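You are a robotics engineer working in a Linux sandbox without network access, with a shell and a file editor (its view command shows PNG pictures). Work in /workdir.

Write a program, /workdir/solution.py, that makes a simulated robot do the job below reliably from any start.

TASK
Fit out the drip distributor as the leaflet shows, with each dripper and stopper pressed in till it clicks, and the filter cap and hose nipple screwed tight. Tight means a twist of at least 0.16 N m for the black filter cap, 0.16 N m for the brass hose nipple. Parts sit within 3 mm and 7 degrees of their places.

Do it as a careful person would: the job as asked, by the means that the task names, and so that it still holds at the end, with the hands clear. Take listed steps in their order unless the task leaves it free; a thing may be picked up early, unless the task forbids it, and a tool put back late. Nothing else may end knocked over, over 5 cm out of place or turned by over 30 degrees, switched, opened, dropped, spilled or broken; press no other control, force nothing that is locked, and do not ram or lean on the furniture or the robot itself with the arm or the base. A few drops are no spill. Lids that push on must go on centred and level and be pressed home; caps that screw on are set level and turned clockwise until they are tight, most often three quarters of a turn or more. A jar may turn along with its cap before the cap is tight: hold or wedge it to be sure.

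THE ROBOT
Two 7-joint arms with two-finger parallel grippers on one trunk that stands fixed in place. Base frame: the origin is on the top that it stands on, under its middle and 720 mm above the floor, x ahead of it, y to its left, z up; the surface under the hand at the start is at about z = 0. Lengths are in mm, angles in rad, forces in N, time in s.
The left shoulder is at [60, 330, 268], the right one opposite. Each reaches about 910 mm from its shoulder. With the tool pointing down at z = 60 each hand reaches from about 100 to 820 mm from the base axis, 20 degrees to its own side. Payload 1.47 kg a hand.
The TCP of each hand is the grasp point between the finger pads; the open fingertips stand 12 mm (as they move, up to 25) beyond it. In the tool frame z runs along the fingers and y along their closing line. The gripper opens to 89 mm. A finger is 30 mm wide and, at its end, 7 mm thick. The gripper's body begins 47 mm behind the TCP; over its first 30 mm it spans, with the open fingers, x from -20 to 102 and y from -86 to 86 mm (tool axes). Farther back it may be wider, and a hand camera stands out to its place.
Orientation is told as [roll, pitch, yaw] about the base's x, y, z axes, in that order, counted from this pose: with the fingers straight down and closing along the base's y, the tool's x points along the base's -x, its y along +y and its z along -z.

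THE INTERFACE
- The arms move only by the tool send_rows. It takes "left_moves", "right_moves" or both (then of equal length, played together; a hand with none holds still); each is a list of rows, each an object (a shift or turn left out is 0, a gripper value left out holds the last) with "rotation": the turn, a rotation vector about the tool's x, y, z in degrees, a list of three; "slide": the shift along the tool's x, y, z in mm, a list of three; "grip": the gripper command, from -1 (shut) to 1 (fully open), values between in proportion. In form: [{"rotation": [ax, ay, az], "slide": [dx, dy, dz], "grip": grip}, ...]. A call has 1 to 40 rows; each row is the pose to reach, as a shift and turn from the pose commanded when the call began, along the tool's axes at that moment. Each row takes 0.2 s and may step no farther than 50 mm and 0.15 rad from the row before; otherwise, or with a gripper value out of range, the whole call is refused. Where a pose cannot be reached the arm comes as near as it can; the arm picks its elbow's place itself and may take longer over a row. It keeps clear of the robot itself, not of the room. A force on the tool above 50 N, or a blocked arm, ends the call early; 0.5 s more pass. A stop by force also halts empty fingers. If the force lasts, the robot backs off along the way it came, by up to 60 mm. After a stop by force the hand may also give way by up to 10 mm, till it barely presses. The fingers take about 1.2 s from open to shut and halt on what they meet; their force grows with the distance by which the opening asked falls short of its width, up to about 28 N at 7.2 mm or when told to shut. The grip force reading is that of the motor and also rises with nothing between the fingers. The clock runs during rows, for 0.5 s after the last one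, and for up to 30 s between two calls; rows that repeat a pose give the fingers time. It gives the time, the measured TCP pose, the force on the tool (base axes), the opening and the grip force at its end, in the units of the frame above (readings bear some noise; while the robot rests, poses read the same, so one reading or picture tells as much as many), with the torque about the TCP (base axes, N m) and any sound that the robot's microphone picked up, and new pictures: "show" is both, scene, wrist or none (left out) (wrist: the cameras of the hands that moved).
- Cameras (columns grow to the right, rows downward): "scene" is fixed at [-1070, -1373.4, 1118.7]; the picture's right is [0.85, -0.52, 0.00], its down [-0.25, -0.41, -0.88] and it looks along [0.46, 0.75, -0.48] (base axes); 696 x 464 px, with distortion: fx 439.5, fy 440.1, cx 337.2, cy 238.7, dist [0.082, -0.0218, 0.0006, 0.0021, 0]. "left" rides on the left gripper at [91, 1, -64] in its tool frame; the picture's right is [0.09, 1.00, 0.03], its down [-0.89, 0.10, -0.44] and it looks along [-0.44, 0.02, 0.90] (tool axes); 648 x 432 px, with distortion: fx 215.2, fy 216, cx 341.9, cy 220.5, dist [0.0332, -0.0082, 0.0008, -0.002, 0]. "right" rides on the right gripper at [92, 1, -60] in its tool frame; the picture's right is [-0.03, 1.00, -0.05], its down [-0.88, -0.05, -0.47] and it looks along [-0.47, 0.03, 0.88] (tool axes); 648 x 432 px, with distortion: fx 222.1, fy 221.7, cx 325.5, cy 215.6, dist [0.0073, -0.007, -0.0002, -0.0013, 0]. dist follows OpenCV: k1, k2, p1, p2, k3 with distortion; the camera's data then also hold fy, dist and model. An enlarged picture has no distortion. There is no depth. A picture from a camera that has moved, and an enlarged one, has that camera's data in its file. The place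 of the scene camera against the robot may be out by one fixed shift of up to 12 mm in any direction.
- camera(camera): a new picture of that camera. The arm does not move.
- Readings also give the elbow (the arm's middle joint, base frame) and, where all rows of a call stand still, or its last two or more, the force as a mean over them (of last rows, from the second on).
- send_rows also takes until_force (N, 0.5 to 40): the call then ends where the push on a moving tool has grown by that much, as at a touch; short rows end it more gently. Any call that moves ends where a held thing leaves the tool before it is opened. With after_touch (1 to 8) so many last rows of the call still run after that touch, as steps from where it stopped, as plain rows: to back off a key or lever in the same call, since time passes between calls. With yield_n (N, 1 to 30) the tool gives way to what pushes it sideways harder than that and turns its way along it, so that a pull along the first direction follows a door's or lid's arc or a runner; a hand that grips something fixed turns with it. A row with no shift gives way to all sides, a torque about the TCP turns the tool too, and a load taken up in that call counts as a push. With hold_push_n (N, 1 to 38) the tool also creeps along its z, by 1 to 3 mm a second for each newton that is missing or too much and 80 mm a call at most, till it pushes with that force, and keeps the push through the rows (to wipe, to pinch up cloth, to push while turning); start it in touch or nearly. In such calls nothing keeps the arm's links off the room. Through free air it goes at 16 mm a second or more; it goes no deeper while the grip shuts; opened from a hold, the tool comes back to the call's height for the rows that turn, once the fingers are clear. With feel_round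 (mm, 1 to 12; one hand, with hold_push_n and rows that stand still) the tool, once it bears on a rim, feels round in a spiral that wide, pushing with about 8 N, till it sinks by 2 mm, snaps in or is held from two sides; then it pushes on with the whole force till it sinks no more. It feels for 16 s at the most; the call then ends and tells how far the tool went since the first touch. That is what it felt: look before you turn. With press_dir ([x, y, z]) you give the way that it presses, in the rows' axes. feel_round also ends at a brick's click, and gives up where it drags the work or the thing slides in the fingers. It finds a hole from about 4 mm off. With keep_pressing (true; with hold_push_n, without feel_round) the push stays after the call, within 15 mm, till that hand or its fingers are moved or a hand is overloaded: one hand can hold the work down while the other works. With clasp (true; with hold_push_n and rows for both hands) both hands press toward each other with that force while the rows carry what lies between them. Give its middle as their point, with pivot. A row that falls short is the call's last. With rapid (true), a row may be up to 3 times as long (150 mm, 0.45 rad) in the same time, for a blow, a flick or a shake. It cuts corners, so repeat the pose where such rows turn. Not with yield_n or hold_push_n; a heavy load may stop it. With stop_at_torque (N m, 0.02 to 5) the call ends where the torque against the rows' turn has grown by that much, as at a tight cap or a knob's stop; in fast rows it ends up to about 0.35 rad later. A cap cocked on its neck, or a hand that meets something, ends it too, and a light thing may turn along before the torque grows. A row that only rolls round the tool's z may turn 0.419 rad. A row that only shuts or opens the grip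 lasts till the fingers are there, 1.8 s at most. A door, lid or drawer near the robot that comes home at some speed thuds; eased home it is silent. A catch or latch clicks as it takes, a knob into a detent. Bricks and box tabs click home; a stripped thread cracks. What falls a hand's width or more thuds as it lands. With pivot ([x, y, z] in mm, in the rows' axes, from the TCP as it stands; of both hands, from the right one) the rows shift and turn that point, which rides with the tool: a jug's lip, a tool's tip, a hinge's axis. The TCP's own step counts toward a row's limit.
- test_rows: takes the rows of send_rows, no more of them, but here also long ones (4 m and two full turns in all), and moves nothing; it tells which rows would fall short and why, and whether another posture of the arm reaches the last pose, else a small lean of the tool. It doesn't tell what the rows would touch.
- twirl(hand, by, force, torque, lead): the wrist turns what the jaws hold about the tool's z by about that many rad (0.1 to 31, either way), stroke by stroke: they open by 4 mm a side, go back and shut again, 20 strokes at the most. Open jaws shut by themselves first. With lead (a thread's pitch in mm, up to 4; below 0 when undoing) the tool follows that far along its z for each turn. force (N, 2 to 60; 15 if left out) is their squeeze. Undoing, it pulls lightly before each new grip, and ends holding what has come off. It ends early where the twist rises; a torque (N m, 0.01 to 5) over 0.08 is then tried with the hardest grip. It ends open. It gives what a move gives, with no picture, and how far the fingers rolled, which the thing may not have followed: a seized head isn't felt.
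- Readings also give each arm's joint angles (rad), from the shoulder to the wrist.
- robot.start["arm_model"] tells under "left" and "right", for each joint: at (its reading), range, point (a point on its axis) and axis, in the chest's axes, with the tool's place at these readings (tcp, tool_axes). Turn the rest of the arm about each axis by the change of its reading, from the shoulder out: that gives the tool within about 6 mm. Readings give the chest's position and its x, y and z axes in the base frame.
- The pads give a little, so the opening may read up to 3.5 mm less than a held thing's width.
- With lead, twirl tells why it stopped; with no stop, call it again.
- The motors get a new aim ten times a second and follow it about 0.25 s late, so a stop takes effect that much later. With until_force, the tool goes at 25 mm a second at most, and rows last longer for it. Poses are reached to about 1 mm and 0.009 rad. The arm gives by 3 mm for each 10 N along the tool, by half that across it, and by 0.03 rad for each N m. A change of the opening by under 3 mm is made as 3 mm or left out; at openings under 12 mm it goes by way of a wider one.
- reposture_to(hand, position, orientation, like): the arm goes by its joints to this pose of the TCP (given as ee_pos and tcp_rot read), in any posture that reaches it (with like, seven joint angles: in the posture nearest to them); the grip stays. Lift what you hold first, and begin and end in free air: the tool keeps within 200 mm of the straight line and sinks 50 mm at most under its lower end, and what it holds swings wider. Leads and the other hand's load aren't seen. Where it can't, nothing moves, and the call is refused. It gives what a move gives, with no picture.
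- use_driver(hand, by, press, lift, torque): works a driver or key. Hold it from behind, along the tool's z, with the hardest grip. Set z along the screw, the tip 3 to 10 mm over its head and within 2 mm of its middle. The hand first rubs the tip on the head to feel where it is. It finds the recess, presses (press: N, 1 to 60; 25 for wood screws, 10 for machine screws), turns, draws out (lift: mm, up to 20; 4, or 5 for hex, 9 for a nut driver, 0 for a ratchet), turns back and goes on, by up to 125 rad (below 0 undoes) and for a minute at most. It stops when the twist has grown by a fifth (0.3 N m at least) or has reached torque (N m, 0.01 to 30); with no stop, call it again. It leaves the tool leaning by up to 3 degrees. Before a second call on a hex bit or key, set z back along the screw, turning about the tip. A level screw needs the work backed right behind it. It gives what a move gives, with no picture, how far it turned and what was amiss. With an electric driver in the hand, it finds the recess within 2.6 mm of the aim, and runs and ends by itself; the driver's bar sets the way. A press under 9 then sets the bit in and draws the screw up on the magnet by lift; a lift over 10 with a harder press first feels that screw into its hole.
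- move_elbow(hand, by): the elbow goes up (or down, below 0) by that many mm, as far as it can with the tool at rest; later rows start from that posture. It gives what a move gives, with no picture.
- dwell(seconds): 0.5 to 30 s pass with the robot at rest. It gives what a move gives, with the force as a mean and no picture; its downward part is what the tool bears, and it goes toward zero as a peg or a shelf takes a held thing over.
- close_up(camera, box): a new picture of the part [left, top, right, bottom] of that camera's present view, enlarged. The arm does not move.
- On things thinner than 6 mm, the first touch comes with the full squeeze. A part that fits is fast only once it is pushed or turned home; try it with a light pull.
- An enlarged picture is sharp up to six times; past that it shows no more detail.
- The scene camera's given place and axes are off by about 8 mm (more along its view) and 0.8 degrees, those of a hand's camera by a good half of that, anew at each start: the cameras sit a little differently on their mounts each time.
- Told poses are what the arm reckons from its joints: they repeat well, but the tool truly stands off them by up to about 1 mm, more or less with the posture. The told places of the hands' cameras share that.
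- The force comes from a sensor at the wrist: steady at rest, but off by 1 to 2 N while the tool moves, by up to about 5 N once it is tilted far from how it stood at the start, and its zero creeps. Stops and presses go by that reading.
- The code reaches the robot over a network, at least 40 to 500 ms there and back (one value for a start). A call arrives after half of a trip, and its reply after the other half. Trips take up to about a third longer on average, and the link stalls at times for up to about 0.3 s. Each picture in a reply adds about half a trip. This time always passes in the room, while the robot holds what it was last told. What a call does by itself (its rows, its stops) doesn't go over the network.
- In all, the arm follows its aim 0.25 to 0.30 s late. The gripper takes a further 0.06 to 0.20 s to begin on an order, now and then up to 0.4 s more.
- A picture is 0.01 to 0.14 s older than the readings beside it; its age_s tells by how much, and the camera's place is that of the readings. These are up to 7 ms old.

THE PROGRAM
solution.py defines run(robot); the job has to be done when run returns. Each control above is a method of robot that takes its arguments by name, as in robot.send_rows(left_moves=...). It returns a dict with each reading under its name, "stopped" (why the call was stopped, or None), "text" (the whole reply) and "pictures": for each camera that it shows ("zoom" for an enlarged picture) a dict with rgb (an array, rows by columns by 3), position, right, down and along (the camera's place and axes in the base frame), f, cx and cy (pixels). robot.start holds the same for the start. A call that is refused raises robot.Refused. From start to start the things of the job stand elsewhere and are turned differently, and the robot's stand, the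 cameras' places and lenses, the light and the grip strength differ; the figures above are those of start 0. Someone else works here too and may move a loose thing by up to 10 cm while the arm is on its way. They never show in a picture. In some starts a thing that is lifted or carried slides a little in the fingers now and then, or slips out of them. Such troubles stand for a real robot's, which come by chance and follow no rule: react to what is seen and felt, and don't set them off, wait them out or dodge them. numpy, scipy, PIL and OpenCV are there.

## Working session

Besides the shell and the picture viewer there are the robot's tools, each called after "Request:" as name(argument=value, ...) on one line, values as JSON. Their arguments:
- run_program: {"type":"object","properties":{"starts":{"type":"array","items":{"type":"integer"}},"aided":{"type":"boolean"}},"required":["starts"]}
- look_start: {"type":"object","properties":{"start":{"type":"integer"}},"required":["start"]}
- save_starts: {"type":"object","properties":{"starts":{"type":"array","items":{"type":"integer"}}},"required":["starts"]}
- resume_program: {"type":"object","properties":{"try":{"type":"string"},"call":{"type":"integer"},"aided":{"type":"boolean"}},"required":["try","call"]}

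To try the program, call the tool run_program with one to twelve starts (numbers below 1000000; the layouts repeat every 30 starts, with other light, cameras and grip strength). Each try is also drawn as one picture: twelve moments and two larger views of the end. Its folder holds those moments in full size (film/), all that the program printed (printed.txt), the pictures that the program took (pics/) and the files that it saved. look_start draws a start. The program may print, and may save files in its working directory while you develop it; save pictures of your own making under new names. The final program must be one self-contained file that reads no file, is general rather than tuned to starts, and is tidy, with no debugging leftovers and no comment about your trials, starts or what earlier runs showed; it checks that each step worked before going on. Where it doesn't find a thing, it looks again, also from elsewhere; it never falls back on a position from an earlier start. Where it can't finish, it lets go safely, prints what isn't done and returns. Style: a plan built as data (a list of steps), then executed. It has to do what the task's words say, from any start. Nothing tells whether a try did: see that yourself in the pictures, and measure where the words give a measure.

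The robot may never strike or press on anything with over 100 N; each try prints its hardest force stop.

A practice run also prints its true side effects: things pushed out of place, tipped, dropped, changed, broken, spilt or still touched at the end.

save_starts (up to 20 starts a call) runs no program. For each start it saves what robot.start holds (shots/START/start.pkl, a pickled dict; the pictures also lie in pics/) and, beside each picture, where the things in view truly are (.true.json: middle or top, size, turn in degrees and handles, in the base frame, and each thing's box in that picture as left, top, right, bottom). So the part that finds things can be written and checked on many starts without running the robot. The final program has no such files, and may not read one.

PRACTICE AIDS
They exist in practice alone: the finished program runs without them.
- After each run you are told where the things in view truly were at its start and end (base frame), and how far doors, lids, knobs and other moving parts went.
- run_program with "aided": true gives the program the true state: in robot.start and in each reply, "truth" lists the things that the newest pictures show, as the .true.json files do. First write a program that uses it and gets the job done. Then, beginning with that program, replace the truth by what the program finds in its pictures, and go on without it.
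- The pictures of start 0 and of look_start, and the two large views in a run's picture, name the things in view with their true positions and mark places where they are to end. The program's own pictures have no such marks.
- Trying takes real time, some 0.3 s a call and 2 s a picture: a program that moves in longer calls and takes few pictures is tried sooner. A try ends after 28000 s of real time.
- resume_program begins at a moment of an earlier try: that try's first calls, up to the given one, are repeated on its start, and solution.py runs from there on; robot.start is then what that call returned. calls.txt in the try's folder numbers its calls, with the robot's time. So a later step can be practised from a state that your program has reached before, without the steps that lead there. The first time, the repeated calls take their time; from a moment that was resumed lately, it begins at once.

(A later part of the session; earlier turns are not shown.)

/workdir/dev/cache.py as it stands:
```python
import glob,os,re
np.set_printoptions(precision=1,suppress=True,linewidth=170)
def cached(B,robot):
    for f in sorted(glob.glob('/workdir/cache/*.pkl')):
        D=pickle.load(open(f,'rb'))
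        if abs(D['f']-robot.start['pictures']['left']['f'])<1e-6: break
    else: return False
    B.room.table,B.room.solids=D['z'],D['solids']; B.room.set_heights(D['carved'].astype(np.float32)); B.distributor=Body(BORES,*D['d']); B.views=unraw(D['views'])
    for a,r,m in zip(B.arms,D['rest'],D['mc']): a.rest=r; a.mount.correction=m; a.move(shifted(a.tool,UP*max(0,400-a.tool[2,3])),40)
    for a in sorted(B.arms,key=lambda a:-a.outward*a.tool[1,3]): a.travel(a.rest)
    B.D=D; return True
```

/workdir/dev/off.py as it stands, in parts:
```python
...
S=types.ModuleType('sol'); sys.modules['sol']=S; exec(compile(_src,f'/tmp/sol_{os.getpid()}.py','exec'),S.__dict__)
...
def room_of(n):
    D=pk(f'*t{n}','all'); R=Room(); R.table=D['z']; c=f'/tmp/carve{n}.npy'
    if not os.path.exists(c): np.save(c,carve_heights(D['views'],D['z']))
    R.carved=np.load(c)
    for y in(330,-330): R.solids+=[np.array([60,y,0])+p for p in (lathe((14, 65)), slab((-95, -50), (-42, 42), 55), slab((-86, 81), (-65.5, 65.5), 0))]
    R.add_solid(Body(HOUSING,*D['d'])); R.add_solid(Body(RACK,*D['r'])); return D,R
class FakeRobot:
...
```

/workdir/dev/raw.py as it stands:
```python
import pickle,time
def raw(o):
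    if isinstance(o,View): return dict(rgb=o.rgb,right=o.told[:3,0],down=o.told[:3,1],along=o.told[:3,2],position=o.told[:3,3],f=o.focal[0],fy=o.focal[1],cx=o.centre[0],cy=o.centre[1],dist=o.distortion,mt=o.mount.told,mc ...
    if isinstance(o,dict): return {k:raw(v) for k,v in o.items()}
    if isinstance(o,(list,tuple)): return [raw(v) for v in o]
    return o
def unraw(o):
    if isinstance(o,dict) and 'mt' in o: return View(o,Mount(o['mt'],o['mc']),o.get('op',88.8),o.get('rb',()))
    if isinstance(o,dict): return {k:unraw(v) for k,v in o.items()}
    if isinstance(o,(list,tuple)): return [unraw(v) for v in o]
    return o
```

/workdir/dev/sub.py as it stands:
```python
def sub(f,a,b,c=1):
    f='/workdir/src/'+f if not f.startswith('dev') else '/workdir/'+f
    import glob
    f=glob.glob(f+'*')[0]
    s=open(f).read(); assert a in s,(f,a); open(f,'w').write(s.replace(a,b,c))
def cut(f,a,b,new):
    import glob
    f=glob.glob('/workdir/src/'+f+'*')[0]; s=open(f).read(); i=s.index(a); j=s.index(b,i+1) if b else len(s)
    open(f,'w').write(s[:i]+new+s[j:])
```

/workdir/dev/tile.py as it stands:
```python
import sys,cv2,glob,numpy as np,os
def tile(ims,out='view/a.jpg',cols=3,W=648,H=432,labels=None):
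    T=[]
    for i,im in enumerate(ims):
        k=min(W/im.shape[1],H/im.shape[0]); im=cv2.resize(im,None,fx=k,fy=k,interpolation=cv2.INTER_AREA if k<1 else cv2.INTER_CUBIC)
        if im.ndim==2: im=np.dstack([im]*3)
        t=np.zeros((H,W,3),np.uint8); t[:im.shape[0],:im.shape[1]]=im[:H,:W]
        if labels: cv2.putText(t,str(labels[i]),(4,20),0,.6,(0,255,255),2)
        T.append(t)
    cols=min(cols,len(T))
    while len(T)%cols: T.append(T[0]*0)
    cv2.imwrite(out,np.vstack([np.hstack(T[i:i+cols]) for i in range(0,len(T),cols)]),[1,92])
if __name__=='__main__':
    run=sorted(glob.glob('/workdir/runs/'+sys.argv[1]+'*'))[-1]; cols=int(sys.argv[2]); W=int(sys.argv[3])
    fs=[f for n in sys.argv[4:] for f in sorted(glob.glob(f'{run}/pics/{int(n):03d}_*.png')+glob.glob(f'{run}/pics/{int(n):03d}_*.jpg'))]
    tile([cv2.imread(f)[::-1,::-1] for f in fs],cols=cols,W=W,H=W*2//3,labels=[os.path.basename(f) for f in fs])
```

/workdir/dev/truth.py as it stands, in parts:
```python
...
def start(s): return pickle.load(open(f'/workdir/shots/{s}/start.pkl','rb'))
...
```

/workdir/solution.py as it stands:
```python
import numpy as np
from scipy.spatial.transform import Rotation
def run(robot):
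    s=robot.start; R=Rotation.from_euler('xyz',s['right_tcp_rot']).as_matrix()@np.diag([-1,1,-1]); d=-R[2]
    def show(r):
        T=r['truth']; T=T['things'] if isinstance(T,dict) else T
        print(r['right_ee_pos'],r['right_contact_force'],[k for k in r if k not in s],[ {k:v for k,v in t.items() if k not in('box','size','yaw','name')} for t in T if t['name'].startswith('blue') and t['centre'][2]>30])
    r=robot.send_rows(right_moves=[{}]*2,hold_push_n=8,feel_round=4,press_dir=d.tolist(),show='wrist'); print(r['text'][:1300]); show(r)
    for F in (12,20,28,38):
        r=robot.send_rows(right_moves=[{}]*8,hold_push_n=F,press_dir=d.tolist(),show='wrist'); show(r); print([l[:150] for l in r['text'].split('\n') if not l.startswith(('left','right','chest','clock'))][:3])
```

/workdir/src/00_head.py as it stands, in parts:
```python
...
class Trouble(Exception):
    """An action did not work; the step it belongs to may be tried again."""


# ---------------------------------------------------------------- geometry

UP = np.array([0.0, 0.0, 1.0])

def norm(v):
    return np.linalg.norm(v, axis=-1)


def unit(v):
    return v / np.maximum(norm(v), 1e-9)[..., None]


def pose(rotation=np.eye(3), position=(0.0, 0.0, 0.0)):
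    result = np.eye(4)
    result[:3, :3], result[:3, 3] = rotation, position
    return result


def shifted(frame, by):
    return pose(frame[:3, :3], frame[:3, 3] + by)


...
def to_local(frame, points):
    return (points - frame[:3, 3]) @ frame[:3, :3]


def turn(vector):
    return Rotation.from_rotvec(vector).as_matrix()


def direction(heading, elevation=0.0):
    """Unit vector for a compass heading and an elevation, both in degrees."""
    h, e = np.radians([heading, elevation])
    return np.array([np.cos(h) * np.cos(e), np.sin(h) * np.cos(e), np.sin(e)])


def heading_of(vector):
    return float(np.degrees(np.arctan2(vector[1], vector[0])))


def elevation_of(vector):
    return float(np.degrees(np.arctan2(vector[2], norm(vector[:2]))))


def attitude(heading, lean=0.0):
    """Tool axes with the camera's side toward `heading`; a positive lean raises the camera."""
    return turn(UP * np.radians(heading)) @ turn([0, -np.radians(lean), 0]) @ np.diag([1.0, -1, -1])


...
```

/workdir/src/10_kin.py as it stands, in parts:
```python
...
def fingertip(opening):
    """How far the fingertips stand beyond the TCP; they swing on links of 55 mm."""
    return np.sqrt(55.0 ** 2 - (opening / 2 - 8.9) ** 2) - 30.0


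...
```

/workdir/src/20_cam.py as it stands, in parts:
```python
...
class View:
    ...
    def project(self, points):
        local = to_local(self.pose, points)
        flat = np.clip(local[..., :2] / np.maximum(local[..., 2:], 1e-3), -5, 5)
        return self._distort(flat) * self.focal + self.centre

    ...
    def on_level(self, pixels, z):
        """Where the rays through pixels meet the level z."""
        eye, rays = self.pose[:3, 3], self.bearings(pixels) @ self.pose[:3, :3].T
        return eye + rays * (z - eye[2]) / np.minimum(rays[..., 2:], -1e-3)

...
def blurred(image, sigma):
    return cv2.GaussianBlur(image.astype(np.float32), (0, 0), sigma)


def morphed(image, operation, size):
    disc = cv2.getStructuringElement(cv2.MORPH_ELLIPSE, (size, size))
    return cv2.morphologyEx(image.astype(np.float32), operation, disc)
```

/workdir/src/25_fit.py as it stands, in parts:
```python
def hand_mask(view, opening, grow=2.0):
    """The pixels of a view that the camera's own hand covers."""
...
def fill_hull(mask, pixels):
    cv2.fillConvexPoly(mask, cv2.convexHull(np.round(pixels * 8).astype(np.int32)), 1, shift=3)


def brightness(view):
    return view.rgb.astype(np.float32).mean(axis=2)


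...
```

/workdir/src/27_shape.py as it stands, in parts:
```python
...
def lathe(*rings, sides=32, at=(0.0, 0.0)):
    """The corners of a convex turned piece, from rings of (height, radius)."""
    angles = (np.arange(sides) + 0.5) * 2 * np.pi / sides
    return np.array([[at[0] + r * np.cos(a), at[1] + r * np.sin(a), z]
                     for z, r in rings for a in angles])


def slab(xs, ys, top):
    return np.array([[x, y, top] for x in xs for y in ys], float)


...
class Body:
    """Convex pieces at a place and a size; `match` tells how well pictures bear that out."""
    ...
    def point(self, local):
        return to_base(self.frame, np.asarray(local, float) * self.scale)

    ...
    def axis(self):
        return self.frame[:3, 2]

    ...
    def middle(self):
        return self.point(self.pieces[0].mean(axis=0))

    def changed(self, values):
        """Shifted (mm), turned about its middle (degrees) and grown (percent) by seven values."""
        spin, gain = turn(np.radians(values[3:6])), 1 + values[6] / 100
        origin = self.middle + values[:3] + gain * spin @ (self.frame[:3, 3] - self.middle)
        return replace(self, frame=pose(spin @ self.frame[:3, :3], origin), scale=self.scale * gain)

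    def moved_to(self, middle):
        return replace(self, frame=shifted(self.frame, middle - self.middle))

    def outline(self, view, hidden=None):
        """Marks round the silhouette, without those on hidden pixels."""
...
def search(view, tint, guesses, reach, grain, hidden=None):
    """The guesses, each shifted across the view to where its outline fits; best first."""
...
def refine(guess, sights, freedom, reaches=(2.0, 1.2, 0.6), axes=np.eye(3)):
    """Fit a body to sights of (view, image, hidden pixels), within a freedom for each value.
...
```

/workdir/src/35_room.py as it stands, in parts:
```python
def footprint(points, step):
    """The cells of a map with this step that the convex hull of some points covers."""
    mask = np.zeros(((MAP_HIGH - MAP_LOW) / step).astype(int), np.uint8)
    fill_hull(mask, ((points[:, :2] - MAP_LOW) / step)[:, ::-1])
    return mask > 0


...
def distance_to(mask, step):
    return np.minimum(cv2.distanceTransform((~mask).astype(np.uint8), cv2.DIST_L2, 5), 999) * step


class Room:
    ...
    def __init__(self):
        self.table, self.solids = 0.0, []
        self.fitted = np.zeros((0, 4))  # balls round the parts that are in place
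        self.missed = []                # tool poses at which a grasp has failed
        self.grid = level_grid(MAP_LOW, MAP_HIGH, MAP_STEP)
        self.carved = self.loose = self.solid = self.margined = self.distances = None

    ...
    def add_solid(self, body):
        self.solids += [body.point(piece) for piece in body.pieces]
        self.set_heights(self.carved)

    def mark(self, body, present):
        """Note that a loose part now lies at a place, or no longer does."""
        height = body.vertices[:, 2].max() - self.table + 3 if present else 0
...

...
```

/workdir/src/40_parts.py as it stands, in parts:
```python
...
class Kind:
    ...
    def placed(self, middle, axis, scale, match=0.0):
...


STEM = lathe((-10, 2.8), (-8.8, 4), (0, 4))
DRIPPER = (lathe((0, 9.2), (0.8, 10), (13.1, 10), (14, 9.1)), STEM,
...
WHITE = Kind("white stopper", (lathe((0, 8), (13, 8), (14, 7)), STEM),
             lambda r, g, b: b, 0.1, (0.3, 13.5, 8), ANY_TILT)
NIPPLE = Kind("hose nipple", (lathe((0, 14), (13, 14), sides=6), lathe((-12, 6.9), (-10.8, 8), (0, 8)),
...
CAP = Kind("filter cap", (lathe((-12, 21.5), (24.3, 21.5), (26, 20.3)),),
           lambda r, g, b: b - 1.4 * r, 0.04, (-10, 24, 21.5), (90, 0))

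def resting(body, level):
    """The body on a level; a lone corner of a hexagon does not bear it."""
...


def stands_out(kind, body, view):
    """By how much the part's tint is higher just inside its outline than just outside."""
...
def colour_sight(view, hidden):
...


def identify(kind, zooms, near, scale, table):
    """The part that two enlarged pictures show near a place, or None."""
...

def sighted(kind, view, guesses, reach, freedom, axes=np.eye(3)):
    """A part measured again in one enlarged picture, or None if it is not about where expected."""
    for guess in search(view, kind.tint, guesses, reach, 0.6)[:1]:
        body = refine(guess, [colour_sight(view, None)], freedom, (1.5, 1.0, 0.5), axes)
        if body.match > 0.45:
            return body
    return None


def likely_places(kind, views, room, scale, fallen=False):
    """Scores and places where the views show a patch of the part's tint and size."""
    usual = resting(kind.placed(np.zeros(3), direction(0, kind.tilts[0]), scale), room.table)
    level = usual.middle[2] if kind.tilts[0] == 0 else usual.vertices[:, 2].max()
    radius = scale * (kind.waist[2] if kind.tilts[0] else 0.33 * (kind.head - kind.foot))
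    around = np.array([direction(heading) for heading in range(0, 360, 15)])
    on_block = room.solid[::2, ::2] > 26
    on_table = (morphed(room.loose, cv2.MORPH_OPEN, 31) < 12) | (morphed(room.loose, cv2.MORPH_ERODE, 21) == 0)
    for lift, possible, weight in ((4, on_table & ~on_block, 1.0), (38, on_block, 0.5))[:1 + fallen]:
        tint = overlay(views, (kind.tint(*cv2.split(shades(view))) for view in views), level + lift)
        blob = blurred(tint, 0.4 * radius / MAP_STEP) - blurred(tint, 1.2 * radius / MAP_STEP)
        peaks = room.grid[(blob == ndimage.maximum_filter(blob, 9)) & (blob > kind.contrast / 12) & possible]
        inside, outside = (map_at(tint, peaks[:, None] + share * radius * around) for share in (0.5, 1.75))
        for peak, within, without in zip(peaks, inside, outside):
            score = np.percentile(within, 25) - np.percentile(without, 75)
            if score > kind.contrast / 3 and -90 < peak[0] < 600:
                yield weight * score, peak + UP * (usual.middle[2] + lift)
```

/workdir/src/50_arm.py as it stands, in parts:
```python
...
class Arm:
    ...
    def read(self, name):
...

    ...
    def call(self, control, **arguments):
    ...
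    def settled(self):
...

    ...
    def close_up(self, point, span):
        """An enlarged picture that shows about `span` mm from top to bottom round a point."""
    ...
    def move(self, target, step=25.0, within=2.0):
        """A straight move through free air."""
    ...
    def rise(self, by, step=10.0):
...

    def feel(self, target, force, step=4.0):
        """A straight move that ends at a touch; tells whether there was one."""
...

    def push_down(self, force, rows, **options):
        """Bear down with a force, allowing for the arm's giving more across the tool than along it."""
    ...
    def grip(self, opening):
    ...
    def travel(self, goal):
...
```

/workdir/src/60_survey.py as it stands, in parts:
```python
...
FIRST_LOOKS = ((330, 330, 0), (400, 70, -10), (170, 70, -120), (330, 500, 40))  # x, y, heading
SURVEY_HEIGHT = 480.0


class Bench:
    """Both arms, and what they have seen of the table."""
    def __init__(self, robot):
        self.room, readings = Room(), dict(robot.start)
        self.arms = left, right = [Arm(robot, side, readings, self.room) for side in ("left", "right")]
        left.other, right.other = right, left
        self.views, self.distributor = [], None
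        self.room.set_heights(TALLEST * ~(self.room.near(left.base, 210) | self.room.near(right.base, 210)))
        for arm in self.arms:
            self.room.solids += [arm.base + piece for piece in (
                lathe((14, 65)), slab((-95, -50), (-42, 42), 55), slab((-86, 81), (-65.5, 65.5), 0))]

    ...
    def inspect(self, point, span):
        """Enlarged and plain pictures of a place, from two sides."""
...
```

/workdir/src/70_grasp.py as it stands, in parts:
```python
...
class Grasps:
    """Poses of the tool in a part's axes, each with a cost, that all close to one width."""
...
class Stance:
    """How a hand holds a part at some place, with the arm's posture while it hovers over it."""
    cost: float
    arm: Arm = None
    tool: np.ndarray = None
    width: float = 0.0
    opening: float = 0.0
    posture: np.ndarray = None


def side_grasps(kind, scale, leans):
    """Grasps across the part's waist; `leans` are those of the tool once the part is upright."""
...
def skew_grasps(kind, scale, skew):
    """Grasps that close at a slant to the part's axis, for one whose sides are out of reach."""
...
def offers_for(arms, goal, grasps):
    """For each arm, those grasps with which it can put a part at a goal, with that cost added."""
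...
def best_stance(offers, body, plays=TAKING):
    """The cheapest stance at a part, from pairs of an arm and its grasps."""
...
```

View /workdir/view/a.jpg

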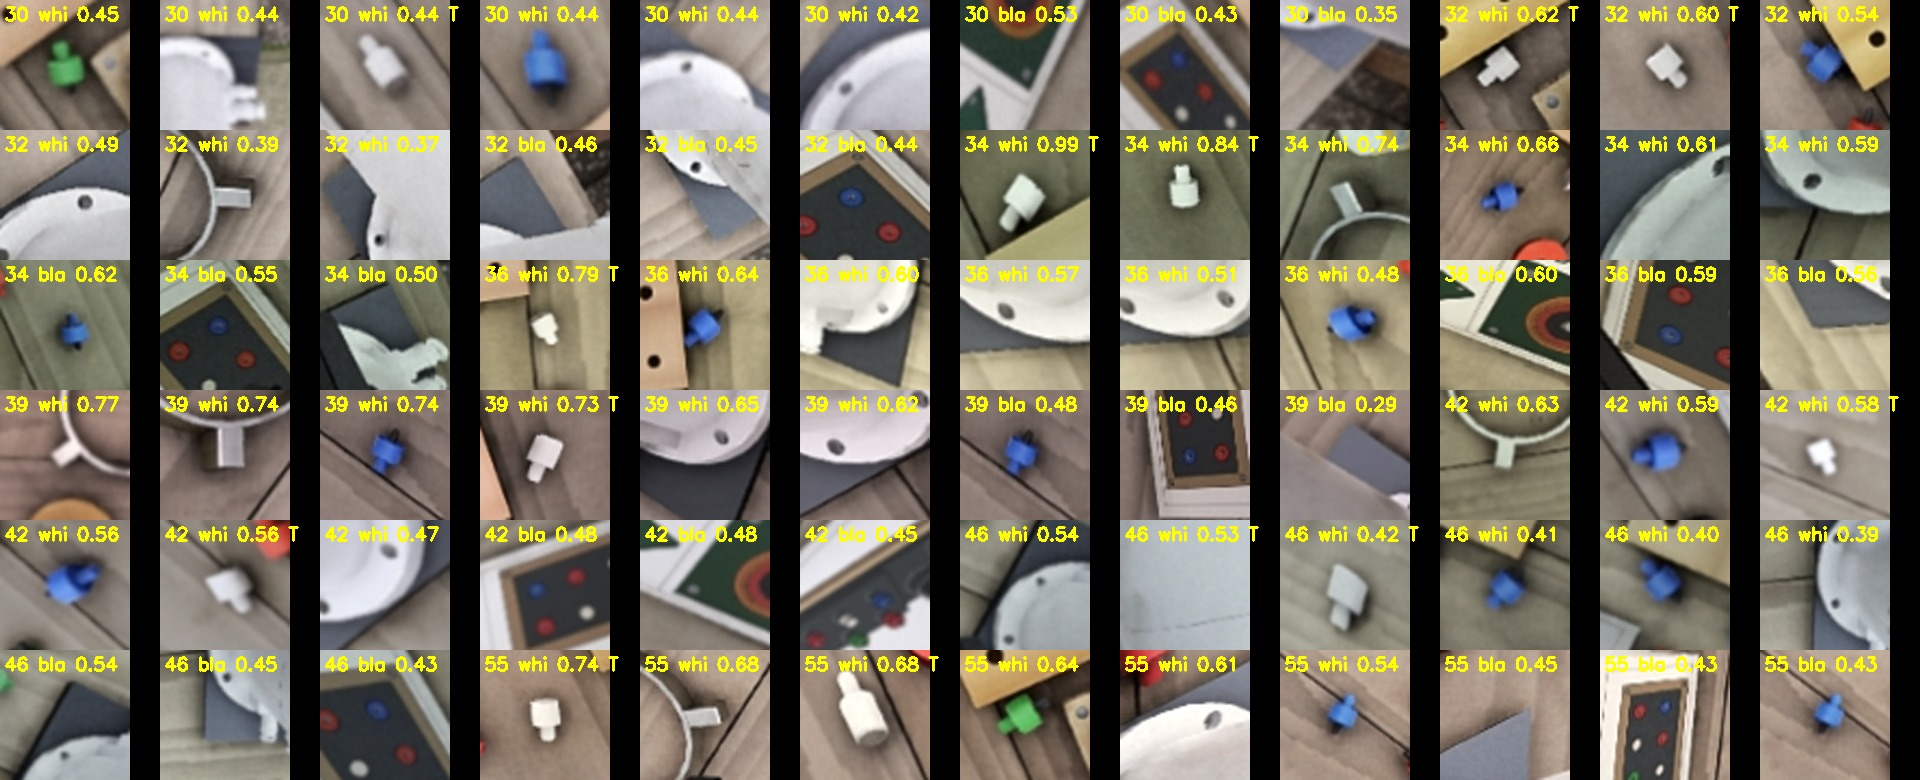

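```bash
cd /workdir && python - <<'E'
exec(open('dev/sub.py').read())
sub('40',''' | (morphed(room.loose, cv2.MORPH_ERODE, 21) == 0)''',''' & ~room.stands''')
sub('40','lambda r, g, b: b, 0.1','lambda r, g, b: b - gaudy(r, g), 0.1')
sub('40','lambda r, g, b: b - 1.4 * r, 0.04','lambda r, g, b: b - 1.4 * r - gaudy(r, g), 0.04')
sub('40','STEM = lathe','''def gaudy(red, green):
    return 2 * np.maximum(0, abs(red - green) - 0.25)


STEM = lathe''')
sub('35','''        self.carved = self.loose''','''        self.stands = np.zeros(self.grid.shape[:2], bool)
        self.carved = self.loose''')
sub('60','''            self.room.solids += [arm.base + piece for piece in (
                lathe((14, 65)), slab((-95, -50), (-42, 42), 55), slab((-86, 81), (-65.5, 65.5), 0))]''','''            self.room.solids += [arm.base + piece for piece in STAND]
            self.room.stands |= footprint(arm.base + np.vstack(STAND), MAP_STEP)''')
sub('60','SURVEY_HEIGHT = 480.0','''SURVEY_HEIGHT = 480.0
STAND = (lathe((14, 65)), slab((-95, -50), (-42, 42), 55), slab((-86, 81), (-65.5, 65.5), 0))''')
sub('dev/off',"    R.add_solid(Body(HOUSING","    for y in(330,-330): R.stands|=footprint(np.array([60,y,0])+np.vstack(STAND),MAP_STEP)\n    R.add_solid(Body(HOUSING")
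E
cat > src/65_find.py <<'E'
class Finder:
    """Keeps the places where loose parts may lie, and goes to look at them."""

    def __init__(self, bench):
        self.bench, self.leads, self.checked = bench, {}, []

    def leads_for(self, kind):
        if kind.name not in self.leads:
            self.leads[kind.name] = []
            self.gather(kind, self.bench.views, fallen=False)
        return self.leads[kind.name]

    def gather(self, kind, views, around=None, fallen=True):
        """Add the leads that some pictures give, near the kit or within a hand's view of a point."""
        bench, leads = self.bench, self.leads_for(kind)
        for score, place in likely_places(kind, views, bench.room, bench.distributor.scale, fallen):
            if around is None:
                score *= 1 if abs(place[1] - bench.distributor.frame[1, 3]) < 520 else 0.3
            elif norm(place - around) > 260:
                continue
            known = self.checked + [other for _, other in leads]
            if all(norm((place - other)[:2]) > 14 for other in known):
                leads.append((score, place))

    def expect(self, kind, place):
        self.leads_for(kind).append((np.inf, place))

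    def examine(self, kind, place):
        bench, leads = self.bench, self.leads_for(kind)
        self.checked.append(place)
        zooms, views = bench.inspect(place, 80 + 20 * (kind.tilts[0] == 90))
        part = identify(kind, zooms, place, bench.distributor.scale, bench.room.table)
        if part is None or any(norm(bench.room.fitted[:, :3] - part.middle) < 12):
            self.gather(kind, views, place)
            return None
        leads.append((kind.contrast, place))
        leads[:] = [lead for lead in leads if norm((lead[1] - part.middle)[:2]) > 16]
        return part

    def find(self, kind):
        """A loose part of a kind, measured exactly; the table is searched anew if need be."""
        leads = self.leads_for(kind)
        for sweep in (None, (380, 0), (300, 130), (400, -560), (400, 560)):
            self.checked = []
            if sweep:
                leads.clear()
                self.gather(kind, self.bench.sweep(*sweep) or self.bench.views)
            for _ in range(7):
                leads.sort(key=lambda lead: lead[0])
                with suppress(Trouble):
                    part = self.examine(kind, leads.pop()[1]) if leads else None
                    if part:
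                        return part
        raise Failure(f"no loose {kind.name} was found")


E
cat > src/80_handle.py <<'E'
# ---------------------------------------------------------------- taking and placing parts

FITTING_LEANS = (-45, -37, -30, -15, 0, 15, 30, 40, 50, 57, 65, 75)
TURNING_LEANS = range(-120, 151, 15)
SKEWS = (18, 35, 55, 72, 88)


@dataclass
class Hold:
    """A part in a hand; `part` is given in the tool's axes."""
    arm: Arm
    kind: Kind
    part: Body
    width: float
    tilt: float

    @property
    def body(self):
        return replace(self.part, frame=self.arm.tool @ self.part.frame)

    @property
    def offers(self):
        return [(self.arm, Grasps(self.width, np.linalg.inv(self.part.frame)[None], np.zeros(1)))]

    @property
    def square(self):
        return abs(self.part.axis[1]) < 0.15

    def measure(self):
        """See how the part sits between the fingers now."""
        tool, body = self.arm.tool, self.body
        guesses = [body.changed(np.array([0, 0, 0, *(tool[:3, 1] * pitch), 0])) for pitch in range(-24, 25, 6)]
        view = self.arm.close_up(body.middle, 30 + self.kind.head - self.kind.foot)
        seen = sighted(self.kind, view, guesses, 9, (2, 1, 2, 0.7, 6, 0.7, 0), tool[:3, :3])
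        if seen and abs(to_local(tool, seen.middle)[1]) < 2:
            self.part = replace(seen, frame=np.linalg.inv(tool) @ seen.frame)

    def tool_for(self, goal):
        """The tool pose, turned least from the present one, that stands the part at a goal."""
        rotation = turn(np.cross(self.body.axis, UP)) @ self.arm.tool[:3, :3]
        return pose(rotation, goal.frame[:3, 3] - rotation @ self.part.frame[:3, 3])


class Handler:
    """Brings loose parts to their seats, laying them down in between if they lie awkwardly."""

    def __init__(self, bench):
        self.bench, self.room, self.finder = bench, bench.room, Finder(bench)
        self.scale, self.hold = bench.distributor.scale, None

    def choose(self, kind, part, offers, detour):
        """The stance for taking a part: fit for its seat, unless a detour is much the cheaper."""
        best = best_stance(offers, part)
        for skew in (0, *SKEWS):
            if best.cost > detour + (5.5 if skew else 2.5):
                grasps = (skew_grasps(kind, self.scale, skew) if skew
                          else side_grasps(kind, self.scale, TURNING_LEANS))
                other = best_stance([(arm, grasps) for arm in self.bench.arms], part)
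                if other.cost + detour < best.cost:
                    best = replace(other, cost=other.cost + detour, direct=False)
        if best.arm is None:
            raise Trouble(f"neither hand gets at the {kind.name}")
        return best

    def approach(self, stance):
        arm = self.bench.use(stance.arm)
        if self.hold is None:
            arm.grip(stance.opening)
        arm.travel(stance.posture)
        return arm

    def take(self, kind, part, stance):
        arm = self.approach(stance)
        self.room.missed.append(stance.tool)
        arm.move(shifted(stance.tool, UP * 45))
        seen = sighted(kind, arm.close_up(part.middle, 45 + kind.head - kind.foot), [part], 8,
                       (2, 2, 0.5, 0, 0, 4, 0), level=True)
        if seen is None or norm(seen.middle - part.middle) > 7:
            raise Trouble(f"the {kind.name} is no longer where it was")
        target = seen.frame @ np.linalg.inv(part.frame) @ stance.tool
        arm.move(shifted(target, UP * 34))
        if arm.feel(target, 5):
            if arm.tool[2, 3] - target[2, 3] > 2.5:
                raise Trouble(f"the fingers met something on their way to the {kind.name}")
            arm.rise(0.5)
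        arm.grip(0)
        arm.rise(HOVER)
        if arm.opening < 3:
            raise Trouble(f"the fingers missed the {kind.name}")
        held = replace(seen, frame=np.linalg.inv(target) @ seen.frame)
        self.hold = Hold(arm, kind, held, stance.width, elevation_of(seen.axis))
        arm.load = np.array([[*held.point(UP * z), kind.waist[2]] for z in (kind.foot + 6, kind.head - 6)])
        self.room.missed.pop()
        self.room.mark(part, present=False)

    def let_go(self, opening):
        arm, self.hold = self.hold.arm, None
        arm.load = np.zeros((0, 4))
        arm.grip(opening)

    def clear_spots(self, *near):
        """Free places on the table, well apart, the handiest first."""
        room, grid = self.room, self.room.grid[::6, ::6] + UP * self.room.table
        free = distance_to((room.margined > 5) | room.stands, MAP_STEP)[::6, ::6]
        cost = (sum(norm(grid - point) for point in near) / 150 + np.maximum(0, 60 - free) / 8
                + sum(np.maximum(0, 220 - norm(grid - arm.base)) for arm in self.bench.arms) / 25)
        cost[(free < 24) | (np.abs(grid[..., 0] - 290) > 200)] = np.inf
        while np.isfinite(cost.min()):
            spot = grid.reshape(-1, 3)[cost.argmin()]
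            yield cost.min(), spot.astype(float)
            cost[norm(grid - spot) < 70] = np.inf

    def lay_down(self, offers):
        """Put the held part on a free place, turned so that it can be taken for its seat."""
        hold, best, place = self.hold, Stance(np.inf), None
        for tilt in (hold.kind.tilts[0], hold.tilt):
            spots = self.clear_spots(hold.body.middle, self.bench.distributor.frame[:3, 3])
            for price, spot in itertools.islice(spots, 9):
                for heading in range(0, 360, 360 if tilt == 90 else 45):
                    if price / 2 + 4.8 < best.cost:
                        body = resting(hold.kind.placed(spot, direction(heading, tilt), self.scale), spot[2])
                        stance = best_stance(hold.offers, body, LEAVING)
                        cost = price / 2 + stance.cost
                        if cost + 3.5 < best.cost:
                            cost += min(20, best_stance(offers, body).cost)
                            if cost < best.cost:
                                best, place = replace(stance, cost=cost), body
            if place:
                break
        else:
            raise Trouble(f"there is no place to lay the {hold.kind.name} down")
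        arm = self.approach(best)
        arm.move(shifted(best.tool, UP * 22))
        arm.feel(shifted(best.tool, -UP * 4), 3, 2.5)
        self.let_go(arm.opening + 9)
        self.room.mark(place, present=True)
        self.finder.expect(hold.kind, place.middle)
        arm.rise(HOVER)

    def seat_as_seen(self, seat, goal):
        """The goal, moved to where the carrying hand's camera sees the seat's bore."""
        bore = replace(self.bench.distributor, pieces=(seat.rim(seat.bore),))
        view = self.hold.arm.close_up(bore.middle, 40 + 2 * seat.wall)
        hidden = hand_mask(view, view.opening).astype(np.uint8)
        fill_hull(hidden, view.project(self.hold.body.vertices))
        seen = refine(bore, [(view, -blurred(brightness(view), 1.0), hidden > 0)], (1, 1, 0.7, 0, 0, 0, 0))
        change = seen.middle - bore.middle
        return goal.moved_to(goal.middle + change * (seen.match > 0.5 and norm(change) < 3.5))

    def set_in(self, seat, goal, stance, proud):
        """Lower the held part into its seat, until it stands no more than `proud` too high."""
        hold, arm = self.hold, self.approach(stance)
        clear = 4 - hold.kind.foot * self.scale
        aside = -22 * unit(stance.tool[:3, 0] * [1, 1, 0]) * (stance.tool[2, 0] > 0.2)
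        arm.move(shifted(stance.tool, UP * max(40, clear + 12) + aside))
        hold.measure()
        target = hold.tool_for(self.seat_as_seen(seat, goal))
        arm.move(shifted(target, UP * max(30, clear)))
        if arm.feel(shifted(target, UP * clear), 5):
            raise Trouble("the hand met something over the seat")
        arm.move(shifted(target, UP * clear), within=0.3)
        arm.feel(shifted(target, -UP * 4), 4, 2)
        if arm.tool[2, 3] - target[2, 3] > proud:
            arm.push_down(9, 2, feel_round=4)
        if arm.tool[2, 3] - target[2, 3] > proud or arm.opening < 3:
            raise Trouble(f"the {hold.kind.name} did not go into its seat")

    def regain(self):
        """After a mishap: hands up and clear, and see whether the part is still held."""
        for arm in self.bench.arms:
            if arm.tool[2, 3] < self.room.table + 125:
                with suppress(Trouble):
                    arm.rise(min(HOVER, self.room.table + 125 - arm.tool[2, 3]))
        if self.hold and self.hold.arm.settled().opening < 3:
            self.finder.expect(self.hold.kind, resting(self.hold.body, self.room.table).middle)
            self.let_go(FULL_OPENING)

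    def bring(self, kind, seat, goal, proud):
        """Find a part and stand it in its seat; the hand still holds it."""
        offers = list(offers_for(self.bench.arms, goal, side_grasps(kind, self.scale, FITTING_LEANS)))
        detour, tries = 3.0, 0
        for _ in range(14):
            part = None
            try:
                if self.hold is None:
                    part = self.finder.find(kind)
                    stance = self.choose(kind, part, offers, detour)
                    self.take(kind, part, stance)
                    as_planned = abs(self.hold.arm.opening - stance.width) < 2.5
                    part, tries = None, 2 * (stance.direct and as_planned)
                    if self.hold.square and as_planned:
                        self.hold.measure()
                stance, tries = best_stance(self.hold.offers * (tries > 0), goal, LEAVING), tries - 1
                if stance.arm:
                    return self.set_in(seat, goal, stance, proud)
                self.lay_down(offers)
                detour *= 1.6
            except Trouble:
                if part:
                    self.finder.expect(kind, part.middle)
                self.regain()
        raise Failure(f"the {kind.name} could not be brought to its seat")


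E
python - <<'E'
exec(open('/workdir/dev/sub.py').read())
sub('00','''may be tried again."""
''','''may be tried again."""


class Failure(Exception):
    """A step cannot be done."""
''')
sub('70','''    posture: np.ndarray = None
''','''    posture: np.ndarray = None
    direct: bool = True
''')
cut('40','def sighted','def likely','''def sighted(kind, view, guesses, reach, freedom, axes=np.eye(3), level=False):
    """A part measured again in one enlarged picture, or None if it is not about where expected."""
    for guess in search(view, kind.tint, guesses, reach, 0.6)[:1]:
        if level:
            guess = guess.moved_to(view.on_level(view.project(guess.middle), guesses[0].middle[2]))
        body = refine(guess, [colour_sight(view, None)], freedom, (1.5, 1.0, 0.5), axes)
        if body.match > 0.45:
            return body
    return None


''')
E
python dev/t6.py | head -9
cat > dev/log.py <<'E'
import traceback,functools
LOGF=open('log.txt','w',buffering=1); PICS=[]; CLK=[0]
def log(*a): print(f'{CLK[0]:.0f}',*[np.round(x,2) if isinstance(x,(float,np.floating)) else x for x in a],file=LOGF)
def wrap(owner,name,after):
    f=owner[name] if isinstance(owner,dict) else getattr(owner,name)
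    def g(*a,**k):
        r=f(*a,**k); after(r,*a,**k); return r
    owner.__setitem__(name,g) if isinstance(owner,dict) else setattr(owner,name,g)
def _ti(s,m): Exception.__init__(s,m); log('TROUBLE',m[:150])
Trouble.__init__=_ti
def _c(r,a,c,**k):
    CLK[0]=r.get('clock',CLK[0])
    if r.get('heard'): log('  HEARD',r['heard'],c)
    if c=='twirl': log('  twirl',k,a.tool[:3,3],[l[:200] for l in r['text'].split('\n') if not l.startswith(('left_','right_','chest','clock'))])
    if r.get('stopped') and not any(w in r['stopped'] for w in('as was asked','sank')): log('  STOP',c,r['stopped'][:130],a.read('contact_force'))
wrap(Arm,'call',_c)
NP=[0]
def pic(v,tag,*bodies):
    im=(255*(v.rgb[:,:,::-1]/255.)**.7).astype('uint8').copy()
    for b,c in zip(bodies,((0,255,0),(0,0,255))):
        if b is not None:
            for p in b.outline(v).pixels[::2]: cv2.circle(im,tuple(np.round(p).astype(int).tolist()),1,c,-1)
    NP[0]+=1; cv2.imwrite(f'd{NP[0]:03d}_{CLK[0]:.0f}_{tag}.jpg',im)
def desc(b): return 'None' if b is None else f'{b.middle} h{heading_of(b.axis):.0f} e{elevation_of(b.axis):.0f} m{b.match:.2f}'
def keep(tag,*a): pickle.dump(raw([(x.frame,x.scale) if isinstance(x,Body) else x for x in a]),open(f'k{NP[0]:03d}_{tag}.pkl','wb'))
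def _id(r,k,Z,near,sc,tb): pic(Z[0],'id',r); log('identify',k.name,near,desc(r),f'#{NP[0]}'); (r is None or r.match<.75) and keep('id',k.name,Z,near,sc,tb)
wrap(globals(),'identify',_id)
def _si(r,k,v,G,reach,fr,axes=np.eye(3),level=False):
    g=G[len(G)//2]; tag='hover' if level else 'hand' if len(G)>1 else 'check'; pic(v,tag,r,g); keep(tag,k.name,v,g,axes)
    log(' ',tag,None if r is None else f'{(r.middle-g.middle)@axes} {np.degrees(np.cross(g.axis,r.axis))@axes} m{r.match:.2f} s{stands_out(k,r,v):.2f}',f'#{NP[0]}')
wrap(globals(),'sighted',_si)
def _ch(s,h,k,p,*a): x=p.axis@s.tool[:3,:3]; log(' choose',s.arm.side,s.cost,'direct' if s.direct else 'rough',f'phi{np.degrees(np.arctan2(x[0],-x[2])):.0f} skew{np.degrees(np.arcsin(x[1])):.0f} play{s.opening-s.width:.0f}')
wrap(Handler,'choose',_ch)
wrap(Handler,'take',lambda r,h,k,p,s:log('  took',s.arm.opening-s.width))
wrap(Handler,'lay_down',lambda r,h,o:log('  laid'))
LAST=[None]; wrap(Arm,'close_up',lambda r,*a:LAST.__setitem__(0,r))
def _se(r,h,s,g): b=replace(h.bench.distributor,pieces=(s.rim(s.bore),)); pic(LAST[0],'seat',b.moved_to(b.middle+r.middle-g.middle),b); log('  seat',r.middle-g.middle,f'#{NP[0]}')
wrap(Handler,'seat_as_seen',_se)
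wrap(Arm,'feel',lambda r,a,t,f,*x:r and log('  touch',f,a.tool[:3,3]-t[:3,3]))
wrap(Arm,'push_down',lambda r,a,f,n,**k:log('  push',f,k,a.tool[:3,3],a.read('contact_force'),r.get(f'the {a.side} tool went since the first touch')))
_sv=Bench.survey
def survey(B):
    if not cached(B,B.arms[0].robot):
        _sv(B); R=B.room
        pickle.dump(dict(f=B.arms[0].robot.start['pictures']['left']['f'],z=R.table,solids=R.solids,carved=R.carved.astype(np.uint16),d=(B.distributor.frame,B.distributor.scale),views=raw(B.views),rest=[a.rest for a in B.arms],mc=[a.mount.correction for a in B.arms],start={k:v for k,v in B.arms[0].robot.start.items() if k!='truth'}),open('cache.pkl','wb'))
    log('surveyed',B.distributor.frame[:3,3],B.distributor.scale,B.room.table)
Bench.survey=survey
E
cat > dev/x9.py <<'E'
def run(robot):
    B=Bench(robot); B.survey(); H=Handler(B); sc=H.scale
    def tr(a,n):
        T=a.call('camera',camera='scene')['truth']; log('  TRUE',[(t['centre'],t['yaw'],t['tilt']) for t in (T['things'] if isinstance(T,dict) else T) if t['name'].endswith(n)])
    for k,seat,proud in ((NIPPLE,'inlet',10),(FILTER,'well',8),(CAP,'well',10)):
        s=SEATS[seat]; g=Body(k.pieces,pose(position=B.distributor.point([s.x,s.y,s.top])),sc); log('GOAL',g.point([0,0,(k.head+k.foot)/2]))
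        H.bring(k,s,g,proud); a=H.hold.arm; tr(a,k.name); H.let_go(a.opening+9); a.rise(55); tr(a,k.name)
        if k is FILTER: continue
        w,z=(16*sc,17*sc) if k is NIPPLE else (43*sc,10*sc)
        G=Grasps(w,pose(attitude(0),UP*(z+4+fingertip(w)))[None],np.zeros(1)); S=best_stance([(a,G) for a in B.arms],g); log('screw',S.cost); a=H.approach(S); a.move(shifted(S.tool,UP*30)); a.feel(S.tool,5)
        for tq in (0.1,0.1,0.25,0.4):
            a.call('twirl',hand=a.side,by=6.0,force=20,torque=tq,lead=2.5); tr(a,k.name)
        a.grip(w+14); a.rise(55); B.room.add_solid(g)
        Z,W=B.inspect(g.middle,80); pic(Z[1],'end',g)
E
cat > dev/sh.py <<'E'
import sys,glob,cv2,os
sys.path.insert(0,'/workdir/dev')
from tile import tile
fs=[]
for a in sys.argv[2:]:
    r,ps=a.split(':'); run=sorted(glob.glob(f'/workdir/runs/*_start{r}'))[-1]
    for p in ps.split(','): fs+=[(r,f) for f in sorted(glob.glob(f'{run}/d{int(p):03d}_*.jpg' if p.isdigit() else f'{run}/d*{p}.jpg'))]
c=int(sys.argv[1]); W=min(1920//c,480)
tile([cv2.imread(f) for r,f in fs],'/workdir/view/a.jpg',cols=c,W=W,H=W*2//3,labels=[r+' '+os.path.basename(f)[1:-4] for r,f in fs])
E
cat src/*.py dev/raw.py dev/cache.py dev/log.py dev/x9.py > solution.py; python -m pyflakes solution.py 2>&1 | head
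```

```text
30 red:2,0,1 green:0 blue:0,1 white:2,0 brass:0 mesh:0 black:0
32 red:2,1,0 green:0 blue:1,0 white:0,1 brass:0 mesh:0 black:1
34 red:0,1,2 green:0 blue:1,0 white:1,0 brass:0 mesh:0 black:2
36 red:2,0,1 green:0 blue:1,0 white:1,0 brass:0 mesh:0 black:1
    red dripper [168.0, -423.0, 7.0] 90 [ 28.82 -15.64   2.3 ] 38 0.97
39 red:0,1,2 green:0 blue:0,1 white:2,3 brass:0 mesh:0 black:1
42 red:1,0,2 green:0 blue:1,0 white:2,1 brass:0 mesh:1 black:3
46 red:0,-,1 green:0 blue:0,1 white:0,1 brass:0 mesh:2 black:1
55 red:1,0,2 green:0 blue:0,1 white:0,2 brass:0 mesh:1 black:3
python3.13: No module named pyflakes
```

Request:
run_program(starts=[46,36], aided=true)

```text
start 46: the program crashed; ended at 85 s after 53 calls; force stops 0; side effects: dh nipple is still touched; picture: runs/018_start46/film.png
truly, at the start (base frame, mm): mesh filter middle [82.0, 736.0, 19.0], turned 106.0 degrees; red dripper middle [442.0, 221.0, 1.0], turned 178.0 degrees; green dripper middle [2.0, 203.0, 1.0], turned 103.0 degrees; red dripper middle [169.0, 128.0, 1.0], turned 96.0 degrees; blue dripper middle [379.0, 267.0, 1.0], turned -13.0 degrees; white stopper middle [271.0, 100.0, -1.0], turned 93.0 degrees; red dripper middle [210.0, 263.0, 8.0], turned 48.0 degrees; blue dripper middle [380.0, 200.0, 1.0], turned -24.0 degrees; black filter cap middle [326.0, 477.0, 11.0], turned 93.0 degrees; brass hose nipple middle [367.0, 337.0, 3.0], turned 114.0 degrees; drip distributor leaflet middle [551.0, 503.0, 126.0], turned -99.0 degrees; pump piston leaflet middle [532.0, -7.0, 126.0], turned -86.0 degrees; black piston nut middle [391.0, -17.0, -2.0], turned -91.0 degrees; red valve disc middle [303.0, 20.0, -4.0], turned -61.0 degrees; steel hoop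 middle [378.0, 825.0, -1.0], turned -57.0 degrees; new leather middle [367.0, -227.0, -3.0], turned -122.0 degrees
truly, at the end (base frame, mm): mesh filter middle [82.0, 736.0, 19.0], turned 106.0 degrees; red dripper middle [442.0, 221.0, 1.0], turned 178.0 degrees; green dripper middle [2.0, 203.0, 1.0], turned 103.0 degrees; white stopper middle [129.0, 250.0, -1.0], turned 16.0 degrees; red dripper middle [169.0, 128.0, 1.0], turned 96.0 degrees; blue dripper middle [379.0, 267.0, 1.0], turned -13.0 degrees; white stopper middle [271.0, 100.0, -1.0], turned 93.0 degrees; red dripper middle [210.0, 263.0, 8.0], turned 48.0 degrees; blue dripper middle [380.0, 200.0, 1.0], turned -24.0 degrees; black filter cap middle [326.0, 477.0, 11.0], turned 93.0 degrees; brass hose nipple middle [369.0, 377.0, 58.0], turned -180.0 degrees; drip distributor leaflet middle [551.0, 503.0, 126.0], turned -99.0 degrees; brass spreader middle [197.0, 56.0, 1.0], turned -97.0 degrees; red valve disc middle [303.0, 20.0, -4.0], turned -61.0 degrees; black piston nut middle [391.0, -17.0, -2.0], turned -91.0 degrees; pump piston leaflet middle [532.0, -7.0, 126.0], turned -86.0 degrees
Traceback (most recent call last):
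  File "solution.py", line 1864, in run
    H.bring(k,s,g,proud); a=H.hold.arm; tr(a,k.name); H.let_go(a.opening+9); a.rise(55); tr(a,k.name)
    ~~~~~~~^^^^^^^^^^^^^
  File "solution.py", line 1777, in bring
    stance, tries = best_stance(self.hold.offers * (tries > 0), goal, LEAVING), tries - 1
                                ~~~~~~~~~~~~~~~~~^~~~~~~~~~~~~
TypeError: can't multiply sequence by non-int of type 'numpy.bool'

start 36: the program crashed; ended at 115 s after 63 calls; force stops 0; side effects: dh nipple is still touched; picture: runs/018_start36/film.png
truly, at the start (base frame, mm): mesh filter middle [244.0, -32.0, 24.0], turned 173.0 degrees; red dripper middle [196.0, -437.0, 9.0], turned 168.0 degrees; green dripper middle [159.0, -589.0, 8.0], turned -136.0 degrees; white stopper middle [133.0, -540.0, 6.0], turned -104.0 degrees; red dripper middle [376.0, -614.0, 7.0], turned 87.0 degrees; blue dripper middle [112.0, -450.0, 7.0], turned -78.0 degrees; white stopper middle [367.0, -554.0, 6.0], turned -67.0 degrees; red dripper middle [168.0, -423.0, 7.0], turned -102.0 degrees; blue dripper middle [367.0, -486.0, 7.0], turned 126.0 degrees; black filter cap middle [401.0, -117.0, 16.0], turned -1.0 degrees; drip distributor leaflet middle [588.0, -88.0, 125.0], turned -79.0 degrees; steel hoop middle [344.0, 118.0, 7.0], turned -101.0 degrees; red valve disc middle [289.0, -697.0, 3.0], turned -39.0 degrees; brass spreader middle [274.0, -616.0, 8.0], turned -72.0 degrees; split leather middle [227.0, -966.0, 4.0], turned -130.0 degrees; red yoke middle [300.0, 265.0, 6.0], turned -16.0 degrees
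truly, at the end (base frame, mm): mesh filter middle [244.0, -32.0, 24.0], turned 173.0 degrees; red dripper middle [196.0, -437.0, 9.0], turned 168.0 degrees; green dripper middle [159.0, -589.0, 8.0], turned -136.0 degrees; white stopper middle [133.0, -540.0, 6.0], turned -104.0 degrees; red dripper middle [376.0, -614.0, 7.0], turned 87.0 degrees; blue dripper middle [112.0, -450.0, 7.0], turned -78.0 degrees; white stopper middle [367.0, -554.0, 6.0], turned -67.0 degrees; red dripper middle [168.0, -423.0, 7.0], turned -102.0 degrees; blue dripper middle [367.0, -486.0, 7.0], turned 126.0 degrees; black filter cap middle [401.0, -117.0, 16.0], turned -1.0 degrees; brass hose nipple middle [360.0, -240.0, 65.0], turned 90.0 degrees; drip distributor leaflet middle [588.0, -88.0, 125.0], turned -79.0 degrees; steel hoop middle [344.0, 118.0, 7.0], turned -101.0 degrees; brass spreader middle [274.0, -616.0, 8.0], turned -72.0 degrees; pressing plate middle [188.0, 142.0, 49.0], turned -86.0 degrees
Traceback (most recent call last):
  File "solution.py", line 1864, in run
    H.bring(k,s,g,proud); a=H.hold.arm; tr(a,k.name); H.let_go(a.opening+9); a.rise(55); tr(a,k.name)
    ~~~~~~~^^^^^^^^^^^^^
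  File "solution.py", line 1777, in bring
    stance, tries = best_stance(self.hold.offers * (tries > 0), goal, LEAVING), tries - 1
                                ~~~~~~~~~~~~~~~~~^~~~~~~~~~~~~
TypeError: can't multiply sequence by non-int of type 'numpy.bool'
```

```bash
cd /workdir && cat runs/018_*/log.txt; python dev/sh.py 4 46:1,2,3,4 36:1,2,3,4
```

```text
10 surveyed [ 241.  -299.1   -2.4] 0.95 -1.95
10 GOAL [ 201.5 -143.5   52.5]
32 identify hose nipple [  98.  -160.    13.5] [  96.8 -161.6    9.5] h-61 e0 m0.91 #1
32  choose left 6.12 rough phi90 skew-0 play16
51   hover [-1.7  0.9  0.1] [0.  0.  0.1] m0.94 s0.51 #2
60   took 1.58
60   hand [-1.4  0.6  0.5] [ 0.  -0.5  0. ] m0.91 s0.56 #3
74   touch 3 [-0.1 -0.2  3.9]
78   laid
93 identify hose nipple [ 356.  -240.     9.5] [ 357.5 -240.6    9.5] h-0 e0 m0.89 #4
93  choose left 6.29 direct phi75 skew-0 play16
107   hover [-1.6  0.6  0.3] [ 0.   0.  -0.1] m0.97 s0.60 #5
114   took 1.88
114   hand [-0.4  0.3 -1.2] [0.  0.6 0.2] m0.91 s0.48 #6
10 surveyed [237.7 391.5 -10.4] 1.07 -9.99
10 GOAL [190.8 564.5  50.9]
24 identify hose nipple [364. 336.   7.] [363. 334.   3.] h24 e0 m0.84 #1
24  choose right 5.82 rough phi105 skew0 play16
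38   hover [-0.1  0.8 -0.1] [0.  0.  0.1] m0.85 s0.34 #2
46   took 1.88
46   hand [-0.6 -0.3 -0.7] [-0.   0.1  0. ] m0.92 s0.33 #3
54   touch 3 [-0.1  0.3  3.9]
57   laid
73 identify hose nipple [368. 372.   3.] [368.1 371.7   3. ] h90 e0 m0.94 #4
73  choose left 4.68 direct phi75 skew-0 play16
78   hover [0.1 0.1 0.1] [0.  0.  0.2] m0.98 s0.40 #5
85   took 1.88
85   hand [-0.2 -0.1  0.9] [-0.1 -0.6 -0.3] m0.90 s0.40 #6
```

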